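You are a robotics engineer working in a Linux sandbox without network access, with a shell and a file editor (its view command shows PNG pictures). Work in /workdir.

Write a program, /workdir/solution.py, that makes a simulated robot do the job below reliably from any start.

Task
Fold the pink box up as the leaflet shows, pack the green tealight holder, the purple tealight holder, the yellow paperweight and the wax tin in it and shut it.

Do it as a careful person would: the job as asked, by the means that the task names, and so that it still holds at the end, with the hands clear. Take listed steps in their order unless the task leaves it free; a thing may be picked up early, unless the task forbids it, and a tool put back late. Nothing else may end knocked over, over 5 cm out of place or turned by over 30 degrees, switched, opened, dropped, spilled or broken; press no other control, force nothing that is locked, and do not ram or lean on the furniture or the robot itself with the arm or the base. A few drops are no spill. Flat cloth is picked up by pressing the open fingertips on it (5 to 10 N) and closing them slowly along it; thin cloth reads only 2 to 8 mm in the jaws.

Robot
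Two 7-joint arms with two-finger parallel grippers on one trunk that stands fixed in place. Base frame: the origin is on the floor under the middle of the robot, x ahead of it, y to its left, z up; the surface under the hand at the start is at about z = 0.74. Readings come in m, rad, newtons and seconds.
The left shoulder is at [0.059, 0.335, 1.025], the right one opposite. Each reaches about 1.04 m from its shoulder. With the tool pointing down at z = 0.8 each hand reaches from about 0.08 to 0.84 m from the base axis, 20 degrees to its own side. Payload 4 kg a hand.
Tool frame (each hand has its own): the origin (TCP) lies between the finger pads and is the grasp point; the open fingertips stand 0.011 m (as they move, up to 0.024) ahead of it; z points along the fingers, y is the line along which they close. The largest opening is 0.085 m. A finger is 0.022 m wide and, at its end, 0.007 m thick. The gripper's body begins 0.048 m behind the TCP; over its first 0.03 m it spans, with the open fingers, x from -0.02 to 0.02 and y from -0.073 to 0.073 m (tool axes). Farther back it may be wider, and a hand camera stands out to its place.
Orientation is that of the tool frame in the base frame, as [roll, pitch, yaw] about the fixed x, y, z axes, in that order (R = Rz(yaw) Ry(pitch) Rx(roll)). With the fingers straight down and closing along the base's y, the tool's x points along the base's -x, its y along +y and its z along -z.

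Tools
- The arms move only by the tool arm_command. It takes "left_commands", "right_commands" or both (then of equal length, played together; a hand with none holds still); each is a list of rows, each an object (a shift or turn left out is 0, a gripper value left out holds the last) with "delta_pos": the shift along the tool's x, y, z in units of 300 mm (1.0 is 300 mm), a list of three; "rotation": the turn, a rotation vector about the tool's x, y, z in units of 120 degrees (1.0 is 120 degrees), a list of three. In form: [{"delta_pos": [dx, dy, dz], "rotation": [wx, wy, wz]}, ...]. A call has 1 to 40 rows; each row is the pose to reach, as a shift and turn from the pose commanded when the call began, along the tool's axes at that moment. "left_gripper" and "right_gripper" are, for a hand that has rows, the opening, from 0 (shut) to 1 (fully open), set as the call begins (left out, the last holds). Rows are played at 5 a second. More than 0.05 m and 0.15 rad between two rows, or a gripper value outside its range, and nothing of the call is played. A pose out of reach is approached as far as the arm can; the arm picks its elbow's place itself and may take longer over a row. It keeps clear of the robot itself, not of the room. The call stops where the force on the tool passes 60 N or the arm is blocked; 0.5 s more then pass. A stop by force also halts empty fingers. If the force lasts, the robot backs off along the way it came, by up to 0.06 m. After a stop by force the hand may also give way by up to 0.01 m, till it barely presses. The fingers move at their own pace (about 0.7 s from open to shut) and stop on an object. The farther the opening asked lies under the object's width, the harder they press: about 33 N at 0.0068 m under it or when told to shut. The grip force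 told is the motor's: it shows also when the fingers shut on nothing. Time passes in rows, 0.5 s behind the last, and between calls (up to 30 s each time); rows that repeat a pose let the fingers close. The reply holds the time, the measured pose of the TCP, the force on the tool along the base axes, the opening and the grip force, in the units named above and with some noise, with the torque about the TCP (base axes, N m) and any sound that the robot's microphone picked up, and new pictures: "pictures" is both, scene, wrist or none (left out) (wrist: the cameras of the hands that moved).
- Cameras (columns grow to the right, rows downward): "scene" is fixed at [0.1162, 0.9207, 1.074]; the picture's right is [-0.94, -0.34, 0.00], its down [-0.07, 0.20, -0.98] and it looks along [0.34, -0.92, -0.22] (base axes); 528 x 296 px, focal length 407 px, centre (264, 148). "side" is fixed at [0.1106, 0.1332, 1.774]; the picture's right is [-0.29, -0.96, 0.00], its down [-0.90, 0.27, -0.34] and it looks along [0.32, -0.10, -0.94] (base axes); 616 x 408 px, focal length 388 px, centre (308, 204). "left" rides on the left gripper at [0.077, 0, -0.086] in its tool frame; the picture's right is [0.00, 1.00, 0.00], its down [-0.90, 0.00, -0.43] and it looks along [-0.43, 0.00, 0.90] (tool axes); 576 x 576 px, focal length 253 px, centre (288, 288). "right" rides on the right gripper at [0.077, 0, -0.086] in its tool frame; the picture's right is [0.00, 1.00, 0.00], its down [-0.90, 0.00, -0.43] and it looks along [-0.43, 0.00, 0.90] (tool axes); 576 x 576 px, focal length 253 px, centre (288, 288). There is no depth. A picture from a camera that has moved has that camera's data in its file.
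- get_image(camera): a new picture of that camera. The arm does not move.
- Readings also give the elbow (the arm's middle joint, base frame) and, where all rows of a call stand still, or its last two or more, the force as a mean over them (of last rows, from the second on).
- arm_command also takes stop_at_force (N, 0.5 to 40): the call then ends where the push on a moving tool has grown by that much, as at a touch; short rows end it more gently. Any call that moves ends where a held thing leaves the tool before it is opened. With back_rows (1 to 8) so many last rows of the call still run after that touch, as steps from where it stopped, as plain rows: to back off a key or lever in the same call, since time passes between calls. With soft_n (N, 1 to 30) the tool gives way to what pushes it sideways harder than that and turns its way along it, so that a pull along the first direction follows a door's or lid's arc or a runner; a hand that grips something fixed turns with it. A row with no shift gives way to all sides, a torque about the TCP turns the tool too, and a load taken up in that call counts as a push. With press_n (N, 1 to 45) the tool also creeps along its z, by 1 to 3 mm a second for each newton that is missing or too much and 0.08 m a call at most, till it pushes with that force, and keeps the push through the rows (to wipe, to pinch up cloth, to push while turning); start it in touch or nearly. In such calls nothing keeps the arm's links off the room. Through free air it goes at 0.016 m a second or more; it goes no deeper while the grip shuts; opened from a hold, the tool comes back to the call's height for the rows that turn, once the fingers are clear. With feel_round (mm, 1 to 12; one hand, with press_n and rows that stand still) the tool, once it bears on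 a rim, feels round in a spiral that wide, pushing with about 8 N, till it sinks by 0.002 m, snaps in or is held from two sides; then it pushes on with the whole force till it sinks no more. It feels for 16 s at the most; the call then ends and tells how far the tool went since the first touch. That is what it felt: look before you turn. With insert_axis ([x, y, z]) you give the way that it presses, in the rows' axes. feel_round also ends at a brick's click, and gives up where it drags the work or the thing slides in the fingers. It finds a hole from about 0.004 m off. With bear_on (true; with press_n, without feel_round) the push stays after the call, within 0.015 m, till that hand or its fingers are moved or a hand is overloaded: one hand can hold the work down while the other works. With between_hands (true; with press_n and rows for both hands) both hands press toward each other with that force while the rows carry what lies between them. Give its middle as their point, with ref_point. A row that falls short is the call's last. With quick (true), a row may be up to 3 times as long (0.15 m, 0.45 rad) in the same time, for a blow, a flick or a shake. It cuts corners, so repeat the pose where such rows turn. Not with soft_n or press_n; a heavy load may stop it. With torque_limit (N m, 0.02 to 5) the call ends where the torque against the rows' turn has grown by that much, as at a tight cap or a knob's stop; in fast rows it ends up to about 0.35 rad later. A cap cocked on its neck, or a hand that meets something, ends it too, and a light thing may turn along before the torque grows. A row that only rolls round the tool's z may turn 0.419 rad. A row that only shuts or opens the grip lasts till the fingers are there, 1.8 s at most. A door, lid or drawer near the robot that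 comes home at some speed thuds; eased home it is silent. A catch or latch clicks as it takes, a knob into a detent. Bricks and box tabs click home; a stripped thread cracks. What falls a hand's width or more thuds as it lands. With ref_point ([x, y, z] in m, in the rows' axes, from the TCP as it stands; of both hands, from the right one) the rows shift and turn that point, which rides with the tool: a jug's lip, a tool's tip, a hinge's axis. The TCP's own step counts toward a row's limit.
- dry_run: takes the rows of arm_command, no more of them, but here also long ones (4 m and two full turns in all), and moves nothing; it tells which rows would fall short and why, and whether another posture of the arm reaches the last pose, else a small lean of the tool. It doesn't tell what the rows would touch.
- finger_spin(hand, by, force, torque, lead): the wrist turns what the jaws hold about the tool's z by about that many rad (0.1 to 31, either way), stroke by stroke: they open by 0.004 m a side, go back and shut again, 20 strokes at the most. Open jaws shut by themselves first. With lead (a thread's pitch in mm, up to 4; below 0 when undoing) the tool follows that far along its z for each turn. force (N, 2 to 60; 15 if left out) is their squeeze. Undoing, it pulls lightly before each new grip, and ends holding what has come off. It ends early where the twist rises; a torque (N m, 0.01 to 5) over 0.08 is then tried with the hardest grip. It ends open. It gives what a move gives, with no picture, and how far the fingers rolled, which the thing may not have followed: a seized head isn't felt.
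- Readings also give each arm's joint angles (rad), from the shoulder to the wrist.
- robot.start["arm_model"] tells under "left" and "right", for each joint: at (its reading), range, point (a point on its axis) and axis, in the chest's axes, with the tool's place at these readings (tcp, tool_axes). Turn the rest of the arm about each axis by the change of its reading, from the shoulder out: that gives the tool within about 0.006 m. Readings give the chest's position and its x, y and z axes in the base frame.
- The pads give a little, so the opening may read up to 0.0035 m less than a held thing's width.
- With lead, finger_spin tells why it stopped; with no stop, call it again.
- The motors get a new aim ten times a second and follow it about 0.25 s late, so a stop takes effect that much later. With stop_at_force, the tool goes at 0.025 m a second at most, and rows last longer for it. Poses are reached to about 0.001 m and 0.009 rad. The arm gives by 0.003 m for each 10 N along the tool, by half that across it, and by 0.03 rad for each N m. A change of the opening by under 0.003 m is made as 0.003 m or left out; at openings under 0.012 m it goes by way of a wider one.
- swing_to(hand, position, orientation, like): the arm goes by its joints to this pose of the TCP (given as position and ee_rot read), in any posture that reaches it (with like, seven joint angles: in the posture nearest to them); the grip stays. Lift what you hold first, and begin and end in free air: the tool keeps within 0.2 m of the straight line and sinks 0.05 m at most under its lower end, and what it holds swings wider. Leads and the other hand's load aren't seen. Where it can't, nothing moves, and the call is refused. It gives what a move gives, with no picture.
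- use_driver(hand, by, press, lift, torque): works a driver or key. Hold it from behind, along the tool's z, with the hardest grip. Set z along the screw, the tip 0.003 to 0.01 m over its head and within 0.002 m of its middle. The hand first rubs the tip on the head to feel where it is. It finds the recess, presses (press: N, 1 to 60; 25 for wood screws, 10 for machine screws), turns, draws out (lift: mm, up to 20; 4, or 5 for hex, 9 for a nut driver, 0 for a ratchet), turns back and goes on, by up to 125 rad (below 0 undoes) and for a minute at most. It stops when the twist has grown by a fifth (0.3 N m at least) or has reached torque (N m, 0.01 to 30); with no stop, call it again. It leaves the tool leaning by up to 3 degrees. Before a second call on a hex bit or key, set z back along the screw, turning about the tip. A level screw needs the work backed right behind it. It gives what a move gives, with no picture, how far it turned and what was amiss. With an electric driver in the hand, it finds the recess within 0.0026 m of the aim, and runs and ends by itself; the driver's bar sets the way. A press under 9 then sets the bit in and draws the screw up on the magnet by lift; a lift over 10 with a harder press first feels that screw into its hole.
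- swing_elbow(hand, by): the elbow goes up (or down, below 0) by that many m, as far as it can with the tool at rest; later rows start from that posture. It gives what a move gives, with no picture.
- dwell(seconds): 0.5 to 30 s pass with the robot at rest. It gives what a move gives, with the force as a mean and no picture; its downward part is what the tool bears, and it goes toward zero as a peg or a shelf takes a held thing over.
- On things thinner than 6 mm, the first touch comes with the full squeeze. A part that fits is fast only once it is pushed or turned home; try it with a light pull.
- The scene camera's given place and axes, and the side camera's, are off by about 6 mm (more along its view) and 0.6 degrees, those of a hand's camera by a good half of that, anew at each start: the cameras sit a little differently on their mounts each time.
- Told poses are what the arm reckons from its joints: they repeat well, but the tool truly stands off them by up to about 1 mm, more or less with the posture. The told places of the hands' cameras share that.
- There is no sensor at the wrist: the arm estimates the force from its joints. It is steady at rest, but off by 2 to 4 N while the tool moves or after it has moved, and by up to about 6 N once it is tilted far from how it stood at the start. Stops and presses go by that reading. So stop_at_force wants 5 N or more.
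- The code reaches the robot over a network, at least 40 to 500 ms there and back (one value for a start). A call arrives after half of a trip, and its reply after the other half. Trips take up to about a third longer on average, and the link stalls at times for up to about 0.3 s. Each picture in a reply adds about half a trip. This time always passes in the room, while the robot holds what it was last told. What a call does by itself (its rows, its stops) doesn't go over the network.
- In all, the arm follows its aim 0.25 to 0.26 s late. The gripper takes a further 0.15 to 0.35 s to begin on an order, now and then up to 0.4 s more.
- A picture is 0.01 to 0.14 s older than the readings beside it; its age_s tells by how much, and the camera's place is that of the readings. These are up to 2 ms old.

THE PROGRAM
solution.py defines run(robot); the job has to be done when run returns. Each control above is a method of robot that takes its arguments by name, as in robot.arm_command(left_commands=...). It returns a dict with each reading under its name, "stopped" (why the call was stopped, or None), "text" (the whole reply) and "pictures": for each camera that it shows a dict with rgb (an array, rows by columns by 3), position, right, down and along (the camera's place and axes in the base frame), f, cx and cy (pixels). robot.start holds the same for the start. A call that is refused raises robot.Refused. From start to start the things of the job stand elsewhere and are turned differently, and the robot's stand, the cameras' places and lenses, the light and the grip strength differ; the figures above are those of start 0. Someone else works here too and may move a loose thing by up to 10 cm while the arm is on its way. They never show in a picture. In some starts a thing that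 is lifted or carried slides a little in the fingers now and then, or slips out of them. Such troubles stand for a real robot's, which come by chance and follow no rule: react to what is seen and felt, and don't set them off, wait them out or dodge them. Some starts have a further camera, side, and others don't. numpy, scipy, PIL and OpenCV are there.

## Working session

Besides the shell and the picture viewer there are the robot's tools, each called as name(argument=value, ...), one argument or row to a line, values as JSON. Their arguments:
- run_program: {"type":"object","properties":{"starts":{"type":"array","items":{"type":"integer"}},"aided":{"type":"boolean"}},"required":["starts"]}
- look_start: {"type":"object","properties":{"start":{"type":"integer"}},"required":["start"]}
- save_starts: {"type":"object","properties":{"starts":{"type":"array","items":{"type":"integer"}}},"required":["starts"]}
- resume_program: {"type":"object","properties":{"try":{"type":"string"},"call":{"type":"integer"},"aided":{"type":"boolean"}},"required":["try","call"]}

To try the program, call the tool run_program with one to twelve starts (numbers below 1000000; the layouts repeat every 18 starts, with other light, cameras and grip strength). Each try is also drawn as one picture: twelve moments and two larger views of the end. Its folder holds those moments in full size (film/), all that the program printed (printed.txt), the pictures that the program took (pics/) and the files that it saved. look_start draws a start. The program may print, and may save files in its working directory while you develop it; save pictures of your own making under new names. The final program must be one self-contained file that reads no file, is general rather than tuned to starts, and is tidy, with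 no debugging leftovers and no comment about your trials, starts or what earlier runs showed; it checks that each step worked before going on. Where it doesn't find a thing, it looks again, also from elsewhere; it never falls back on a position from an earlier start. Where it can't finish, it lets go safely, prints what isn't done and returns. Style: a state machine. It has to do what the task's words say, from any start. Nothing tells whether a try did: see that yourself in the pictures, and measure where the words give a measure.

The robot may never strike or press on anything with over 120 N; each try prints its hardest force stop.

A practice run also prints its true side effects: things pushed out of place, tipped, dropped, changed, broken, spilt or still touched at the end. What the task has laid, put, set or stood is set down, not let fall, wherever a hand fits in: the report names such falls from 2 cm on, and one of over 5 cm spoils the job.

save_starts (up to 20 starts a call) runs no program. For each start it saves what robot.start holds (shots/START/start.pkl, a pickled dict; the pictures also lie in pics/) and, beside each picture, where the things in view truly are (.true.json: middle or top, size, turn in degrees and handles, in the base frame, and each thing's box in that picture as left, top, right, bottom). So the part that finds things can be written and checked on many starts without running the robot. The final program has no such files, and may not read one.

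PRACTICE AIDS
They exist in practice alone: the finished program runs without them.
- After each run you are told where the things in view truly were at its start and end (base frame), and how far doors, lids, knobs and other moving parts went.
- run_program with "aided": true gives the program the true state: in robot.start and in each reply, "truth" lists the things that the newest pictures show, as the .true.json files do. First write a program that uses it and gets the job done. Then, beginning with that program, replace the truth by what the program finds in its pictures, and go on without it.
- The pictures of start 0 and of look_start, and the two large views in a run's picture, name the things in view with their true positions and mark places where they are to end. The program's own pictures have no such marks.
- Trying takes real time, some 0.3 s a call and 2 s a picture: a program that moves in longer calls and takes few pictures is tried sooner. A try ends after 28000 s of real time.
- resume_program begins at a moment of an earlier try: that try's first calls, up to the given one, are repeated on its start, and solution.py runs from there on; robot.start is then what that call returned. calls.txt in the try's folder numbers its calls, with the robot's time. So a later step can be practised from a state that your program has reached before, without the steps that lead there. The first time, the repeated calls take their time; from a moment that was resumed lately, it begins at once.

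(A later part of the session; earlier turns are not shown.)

```bash
cd /workdir; ls; ls dev runs
```

```text
__pycache__
dev
pics
runs
shots
solution.py
start0
dev:
_all.py
a.png
aid.py
b.png
comp.py
e1.py
e2.py
e3.py
e4.py
e5.py
e6.py
film7.pkl
fit0.py
fit1.py
lay.py
lg.sh
lib0.py
loc.py
loc7.log
m.py
mk.sh
p1.py
p2a.py
p3.py
p4.py
rect.py
side0.png
side1.png
sim.py
steps.py
t1.py
t2.py
t3.py
t4.py
t5.py
t6.py
th.py

runs:
002_start17
003_start17
004_start17
005_start17
006_start17
007_start17
008_start17
009_start17
010_start7
011_start7
012_start7
013_start7
014_start7
015_start7
016_start7
017_start7
018_start7
019_start7
020_start3
020_start7
021_start7
022_start7
023_start7
024_start7
025_start7
026_start7
027_start7
028_start7
029_start7
030_start7
031_start7
032_start7
033_start7
```

```bash
cd /workdir; cat dev/p1.py dev/p2a.py
```

```text
"""Fold the pink box, pack four things in it and shut it.

Lengths are in millimetres, angles in degrees and forces in newtons. The box frame has its
origin on the table under the middle of the box's floor, x to the right and y toward the lid.
"""
import re
from collections import namedtuple
from itertools import product

import cv2
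import numpy as np
from scipy.ndimage import map_coordinates
from scipy.optimize import least_squares
from scipy.spatial.transform import Rotation

HANDS = ('left', 'right')
UP = np.array([0., 0., 1.])
WIDEST = 85.3           # opening of the fingers
HALF_FINGER = 11.       # half the width of a finger
HALF_TIP = 4.2          # half the thickness of two shut fingertips
NEAREST, REACH = 275., 712.     # from a shoulder to its wrist, with a margin
JOINT_GIVE = np.array([.9, 1.4, 1., .8, .5, 1.5, .5]) * 1e-6    # rad per N mm
TOOL_GIVE = .22         # mm per N
HAND_BALLS = np.array([[0, 0, 8, 15], [0, 16, -25, 20], [0, -16, -25, 20], [0, 41, -62, 24], [0, -41, -62, 24],
                       [0, 0, -95, 42], [77, 0, -100, 30], [0, 0, -150, 48], [0, 0, -200, 48],
                       [0, 0, -250, 50], [0, 0, -300, 60]])     # middles and radii, in the tool's frame


class Trouble(Exception):
    """A step did not work."""


# ---------------------------------------------------------------- geometry

def cos_sin(degrees):
    return np.cos(np.radians(degrees)), np.sin(np.radians(degrees))


def heading(degrees):
    return np.array([*cos_sin(degrees), 0.])


def bearing(vector):
    return np.degrees(np.arctan2(vector[1], vector[0]))


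def wrap(degrees):
    return (degrees + 180) % 360 - 180


def unit(vector):
    return np.asarray(vector, float) / np.linalg.norm(vector)


def turn(axis, degrees):
    return Rotation.from_rotvec(unit(axis) * np.radians(degrees)).as_matrix()


def pose(position, axes):
    result = np.eye(4)
    result[:3, :3], result[:3, 3] = axes, position
    return result


def tool_axes(along, camera_side):
    z = unit(along)
    x = unit(camera_side - z * (camera_side @ z))
    return np.column_stack([x, np.cross(z, x), z])


def moved(frame, points):
    return np.asarray(points, float) @ frame[:3, :3].T + frame[:3, 3]


def shifted(frame, offset):
    return pose(frame[:3, 3] + offset, frame[:3, :3])


def raised(frame, height):
    return shifted(frame, height * UP)


def turn_between(a, b):
    return Rotation.from_matrix(a[:3, :3].T @ b[:3, :3]).as_rotvec()


def blend(a, b, share):
    axes = a[:3, :3] @ Rotation.from_rotvec(turn_between(a, b) * share).as_matrix()
    return pose(a[:3, 3] * (1 - share) + b[:3, 3] * share, axes)


def tilt_to(along):
    """The smallest turn that takes straight down to this direction."""
    axis = np.cross(-UP, along)
    if np.linalg.norm(axis) < 1e-9:
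        return np.eye(3)
    return turn(axis, np.degrees(np.arctan2(np.linalg.norm(axis), -along[2])))


def tip_ahead(gap):
    """How far the fingertips stand ahead of the TCP at this opening."""
    return np.sqrt(57.5 ** 2 - (37 - (WIDEST - gap) / 2) ** 2) - 33


def fingertip(point, along, camera_side, gap=0.):
    """The tool pose that has the middle of the fingertips at this point."""
    axes = tool_axes(along, camera_side)
    return pose(point - axes[:, 2] * tip_ahead(gap), axes)


def slant(right=0., back=0.):
    """The way the fingers point when the hand leans by these angles toward x and y."""
    return unit([-np.tan(np.radians(right)), -np.tan(np.radians(back)), -1])


def clearance(tool, points, radii=0.):
    """The room between a hand and these balls."""
    distances = np.linalg.norm(moved(tool, HAND_BALLS[:, :3])[:, None] - points, axis=2)
    return np.min(distances - HAND_BALLS[:, 3:] - radii)


def other(hand):
    return HANDS[hand == 'left']


# ---------------------------------------------------------------- arms

class Arms:
    """Moves the two hands and keeps track of what they were told."""

    def __init__(self, robot):
        self.robot = robot
        self.now = dict(robot.start)
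        self.model = robot.start['arm_model']
        self.chest = pose(np.array(self.now['chest position']) * 1000, np.array(self.now['chest axes']).T)
        self.aim = {hand: self.pose(hand) for hand in HANDS}
        self.clicks = 0

    def pose(self, hand):
        axes = Rotation.from_euler('xyz', self.now[hand + '_ee_rot']).as_matrix()
        return pose(np.array(self.now[hand + '_position']) * 1000, axes)

    def gap(self, hand):
        return self.now[hand + '_opening'] * 1000

    def tip(self, hand):
        return moved(self.pose(hand), [0, 0, tip_ahead(self.gap(hand))])

    def shoulder(self, hand):
        return moved(self.chest, np.array(self.model[hand]['point'][1]) * 1000)

    def wrist(self, hand, tool):
        model = self.model[hand]
        return tool[:3, 3] - tool[:3, 2] * 1000 * np.linalg.norm(np.subtract(model['tcp'], model['point'][5]))

    def spare_reach(self, hand, tool):
        span = np.linalg.norm(self.wrist(hand, tool) - self.shoulder(hand))
        return min(REACH - span, span - NEAREST)

    def roll(self, hand, tool):
        """The last joint's turn about the tool's z at this pose, if the elbow stays near where it is."""
        shoulder, wrist = self.shoulder(hand), self.wrist(hand, tool)
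        elbow = np.array(self.now[hand + '_elbow']) * 1000
        upper = np.linalg.norm(elbow - shoulder)
        lower = np.linalg.norm(elbow - self.wrist(hand, self.pose(hand)))
        span, line = min(np.linalg.norm(wrist - shoulder), REACH), unit(wrist - shoulder)
        along = (upper ** 2 - lower ** 2 + span ** 2) / (2 * span)
        aside = unit(elbow - shoulder - line * ((elbow - shoulder) @ line))
        forearm = wrist - shoulder - line * along - aside * np.sqrt(max(upper ** 2 - along ** 2, 0))
        return -bearing(forearm @ tool[:3, :3])

    def margin(self, plan):
        """How far the poses of the hands stay from the limits of reach and roll and from each other."""
        margins = [25]
        for hand, tools in plan.items():
            margins += [min(self.spare_reach(hand, tool) + 20, 175 - abs(self.roll(hand, tool))) for tool in tools]
        for left, right in product(plan.get('left', []), plan.get('right', [])):
            margins.append(clearance(left, moved(right, HAND_BALLS[:, :3]), HAND_BALLS[:, 3]))
        return min(margins)

    def choose(self, plan, *options):
        """The first combination of the options whose plan has the best margin."""
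        return max(product(*options), key=lambda choice: self.margin(plan(*choice)))

    def compliance(self, hand):
        """How far the fingertips give to a force, in the present posture."""
        model, chain, tip = self.model[hand], self.chest, self.tip(hand)
        changes = np.degrees(np.subtract(self.now[hand + '_joint angles'], model['at']))
        result = TOOL_GIVE * np.eye(3)
        for point, axis, change, give in zip(np.array(model['point']) * 1000, model['axis'], changes, JOINT_GIVE):
            lever = np.cross(chain[:3, :3] @ axis, tip - moved(chain, point))
            result += give * np.outer(lever, lever)
            spin = turn(axis, change)
            chain = chain @ pose(point - spin @ point, spin)
        return result

    def pushing(self, hand, tool, force):
        """The pose to command so that the hand, stopped at this one, pushes with this force."""
        return shifted(tool, self.compliance(hand) @ force)

    def push(self, hand):
        """The force that the hand exerts, from how far it lags behind its aim."""
        return np.linalg.solve(self.compliance(hand), self.aim[hand][:3, 3] - self.pose(hand)[:3, 3])

    def take(self, reply):
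        self.now.update(reply)
        self.clicks += sum(line.count('click') for line in reply['text'].splitlines() if line.startswith('heard'))

    def rows(self, paths, step):
        """Equally long lists of poses through the waypoints, within the limits of a row."""
        count = max(len(path) for path in paths.values())
        paths = {hand: [self.aim[hand]] + path + path[-1:] * (count - len(path)) for hand, path in paths.items()}
        rows = {hand: [] for hand in paths}
        for i in range(count):
            parts = max(max(np.linalg.norm(path[i + 1][:3, 3] - path[i][:3, 3]) / step,
                            np.linalg.norm(turn_between(path[i], path[i + 1])) / .14) for path in paths.values())
            parts = max(1, int(np.ceil(parts - 1e-6)))
            for hand, path in paths.items():
                rows[hand] += [blend(path[i], path[i + 1], (k + 1) / parts) for k in range(parts)]
        return rows

    def move(self, paths, gap=None, step=40., rest=0, carrying=False, **options):
        """Plays the waypoints. Returns why a touch or a lost load ended it early, or None."""
        paths = {hand: path if isinstance(path, list) else [path] for hand, path in paths.items()}
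        paths = {hand: path + path[-1:] * rest for hand, path in paths.items()}
        restarts = 0
        while all(paths.values()):
            rows, call = self.rows(paths, step), dict(options)
            for hand in rows:
                call[hand + '_commands'] = [
                    {'delta_pos': ((row[:3, 3] - self.aim[hand][:3, 3]) @ self.aim[hand][:3, :3] / 300).tolist(),
                     'rotation': (np.degrees(turn_between(self.aim[hand], row)) / 120).tolist()}
                    for row in rows[hand][:40]]
                if gap is not None:
                    call[hand + '_gripper'] = float(np.clip(gap / WIDEST, 0, 1))
            before = {hand: np.linalg.norm(self.now[hand + '_force']) for hand in HANDS}
            reply = self.robot.arm_command(**call)
            self.take(reply)
            gap, done, why = None, 40, reply['stopped']
            for hand in rows:
                self.aim[hand] = rows[hand][:40][-1]
            if why:
                for hand in HANDS:
                    if hand in rows or np.linalg.norm(self.now[hand + '_force']) < before[hand] / 2:
                        self.aim[hand] = self.pose(hand)
                lost = 'left the tool' in why
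                if (lost and carrying) or (not lost and 'stop_at_force' in options):
                    return why
                restarts += 1
                if not lost or restarts > 4:
                    raise Trouble('a move was stopped: ' + why)
                row = re.search(r'in row (\d+)', reply['text'])
                done = min(int(row.group(1)), len(rows[next(iter(rows))])) - 1 if row else 0
            paths = {hand: rows[hand][done:] for hand in rows}
        return None

    def grip(self, hand, gap):
        self.move({hand: self.aim[hand]}, gap=gap, rest=3)

    def lift(self, *hands, to):
        """Takes the fingertips straight up to this height, unless they are higher."""
        self.move({hand: raised(self.aim[hand], max(to - self.tip(hand)[2], 0)) for hand in hands})

    def upright(self, hand):
        """The hand's attitude with its lean taken out."""
        axes = self.aim[hand][:3, :3]
        return tilt_to(axes[:, 2]).T @ axes

    def present_roll(self, hand):
        sense = np.sign(np.dot(self.model[hand]['axis'][6], self.model[hand]['tool_axes'][2]))
        return sense * np.degrees(self.now[hand + '_joint angles'][6])

    def at_ease(self, hand, place):
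        """An upright pose at this place, turned only as much as keeps the last joint well off its ends."""
        tool = pose(place, self.upright(hand))
        roll = self.present_roll(hand) + wrap(self.roll(hand, tool) - self.present_roll(hand))
        return pose(place, turn(UP, roll - np.clip(roll, -125, 125)) @ tool[:3, :3])

    def swing(self, hand, goal):
        """The turn about the vertical that leads to this attitude the way the last joint allows."""
        change = bearing(tilt_to(goal[:3, 2]).T @ goal[:3, 0]) - bearing(self.upright(hand)[:, 0])
        wanted = self.present_roll(hand) - self.roll(hand, goal)
        return wanted + wrap(change - wanted)

    def turning(self, hand, goal, places):
        """Poses at these places, each given with the share of the turn to the goal's attitude made by then."""
        swing, start = self.swing(hand, goal), self.aim[hand][:3, 2]
        return [pose(place, tilt_to(unit(start + (goal[:3, 2] - start) * share)) @ turn(UP, swing * share)
                     @ self.upright(hand)) for place, share in places]

    def straight(self, hand, goal):
        """Poses along the straight line to the goal."""
        start = self.aim[hand][:3, 3]
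        shares = np.linspace(0, 1, int(abs(self.swing(hand, goal)) / 7.5) + 2)[1:]
        return self.turning(hand, goal, [(start + (goal[:3, 3] - start) * share, share) for share in shares])

    def travel(self, hand, goal, height, gap=None):
        """Goes up to this height, round the other hand and down to a pose in free air."""
        if self.tip(hand)[2] < height - 5:
            self.lift(hand, to=height)
        above = raised(goal, max(height + tip_ahead(0) - goal[2, 3], 0))
        centre, own = moved(self.pose(other(hand)), [0, 0, -60])[:2], 90 if hand == 'left' else -90
        a, b = (np.array([np.linalg.norm(tool[:2, 3] - centre), wrap(bearing(tool[:2, 3] - centre) - own), tool[2, 3]])
                for tool in (self.aim[hand], above))
        swing, legs, places = abs(self.swing(hand, goal)), [(a, b, 0, 1)], []
        if swing > 30 and b[0] < 240:
            aside = a if a[0] > 230 else np.array([240, np.clip(a[1], -25, 25), max(a[2], b[2])])
            legs = [(a, aside, 0, 0), (aside, aside, 0, 1), (aside, b, 1, 1)]
        for p, q, first, last in legs:
            length = np.linalg.norm((q - p) * [1, np.radians(max(p[0], q[0])), 1])
            count = int(max(length / 36, swing * (last - first) / 7.5)) + 1
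            for share in np.arange(1, count + 1) / count:
                radius, angle, z = p + (q - p) * share
                places.append(([*(centre + radius * heading(own + angle)[:2]), z], first + (last - first) * share))
        self.move({hand: self.turning(hand, goal, places) + [goal]}, gap=gap)
        self.arrive(hand, goal)

    def arrive(self, hand, goal):
        """Makes sure that a hand in free air stands where it should."""
        for _ in range(3):
            now = self.pose(hand)
            if np.linalg.norm(now[:3, 3] - goal[:3, 3]) < 2 and np.linalg.norm(turn_between(now, goal)) < .025:
                return
            self.aim[hand] = now
            self.move({hand: goal}, rest=2)
        raise Trouble('the %s hand does not get where it should' % hand)


# ---------------------------------------------------------------- the box and the things

CARD, HALF_CARD = 3., 1.5
SIDE_HINGE, END_HINGE, EAR_HINGE = 86.6, 71.6, 68.2
WALL, LID, LID_HALF, WING, FLAP = 49.2, 132.8, 82.2, 41., 40.7
GRIP = 7.               # fingertips over the foot of a thing

Thing = namedtuple('Thing', 'width height slot')
THINGS = {
    'green tealight holder': Thing(52, 22, (33, 28)),
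    'purple tealight holder': Thing(52, 22, (33, -26)),
    'yellow paperweight': Thing(48, 18, (-35, -23)),
    'wax tin': Thing(46, 18, (-35, 31)),
}

# name: parent, outline in the flat blank, a point on the crease, the crease's direction
PANELS = {
    'floor': (None, [(86.6, -71.6), (86.6, 71.6), (-86.6, 71.6), (-86.6, -71.6)], (0, 0), (1, 0)),
    'front wall': ('floor', [(87.5, -120.7), (87.5, -71.6), (-87.5, -71.6), (-87.5, -120.7)], (0, -71.6), (-1, 0)),
    'wall top': ('front wall', [(83.6, -127.6), (83.6, -120.7), (-83.6, -120.7), (-83.6, -127.6)],
                 (0, -120.7), (-1, 0)),
    'inner wall': ('wall top', [(80.6, -174), (83.5, -127.6), (-83.5, -127.6), (-80.6, -174)], (0, -127.6), (-1, 0)),
    'back wall': ('floor', [(86.6, 71.6), (86.6, 120.8), (-86.6, 120.8), (-86.6, 71.6)], (0, 71.6), (1, 0)),
    'lid': ('back wall', [(82.2, 120.8), (82.2, 253.6), (-82.2, 253.6), (-82.2, 120.8)], (0, 120.8), (1, 0)),
    'flap': ('lid', [(76.8, 253.6), (65.4, 293.9), (-65.4, 293.9), (-76.8, 253.6)], (0, 253.6), (1, 0)),
    'right tab': ('inner wall', [(62, -177), (64, -174), (33, -174), (35, -177)], (0, -174), (-1, 0)),
    'right side': ('floor', [(135.3, -68.2), (135.3, 68.2), (86.6, 68.2), (86.6, -68.2)], (86.6, 0), (0, -1)),
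    'right front ear': ('right side', [(123.6, -127.9), (133.6, -107.5), (133.6, -68.2), (88.5, -68.2),
                                       (88.5, -127.9)], (0, -68.2), (-1, 0)),
    'right back ear': ('right side', [(133.6, 68.2), (133.6, 104), (123.6, 124.8), (88.5, 124.8), (88.5, 68.2)],
                       (0, 68.2), (1, 0)),
    'right wing': ('lid', [(82.2, 127), (90, 129), (100, 135.5), (111, 149), (122.8, 174), (122.8, 231.5),
                           (82.2, 246.9)], (82.2, 0), (0, -1)),
}
PANELS.update({
    name.replace('right', 'left'): (parent.replace('right', 'left'), [(-x, y) for x, y in outline[::-1]],
                                    (-point[0], point[1]), (axis[0], -axis[1]))
    for name, (parent, outline, point, axis) in PANELS.items() if name.startswith('right')})


def panel_frames(creases):
    """For each panel, what takes its points from the flat blank to the folded box."""
    frames = {None: np.eye(4)}
    for name, (parent, _, point, axis) in PANELS.items():
        spin, point = turn([*axis, 0], creases[name]), np.array([*point, HALF_CARD])
        frames[name] = frames[parent] @ pose(point - spin @ point, spin)
    return frames
```

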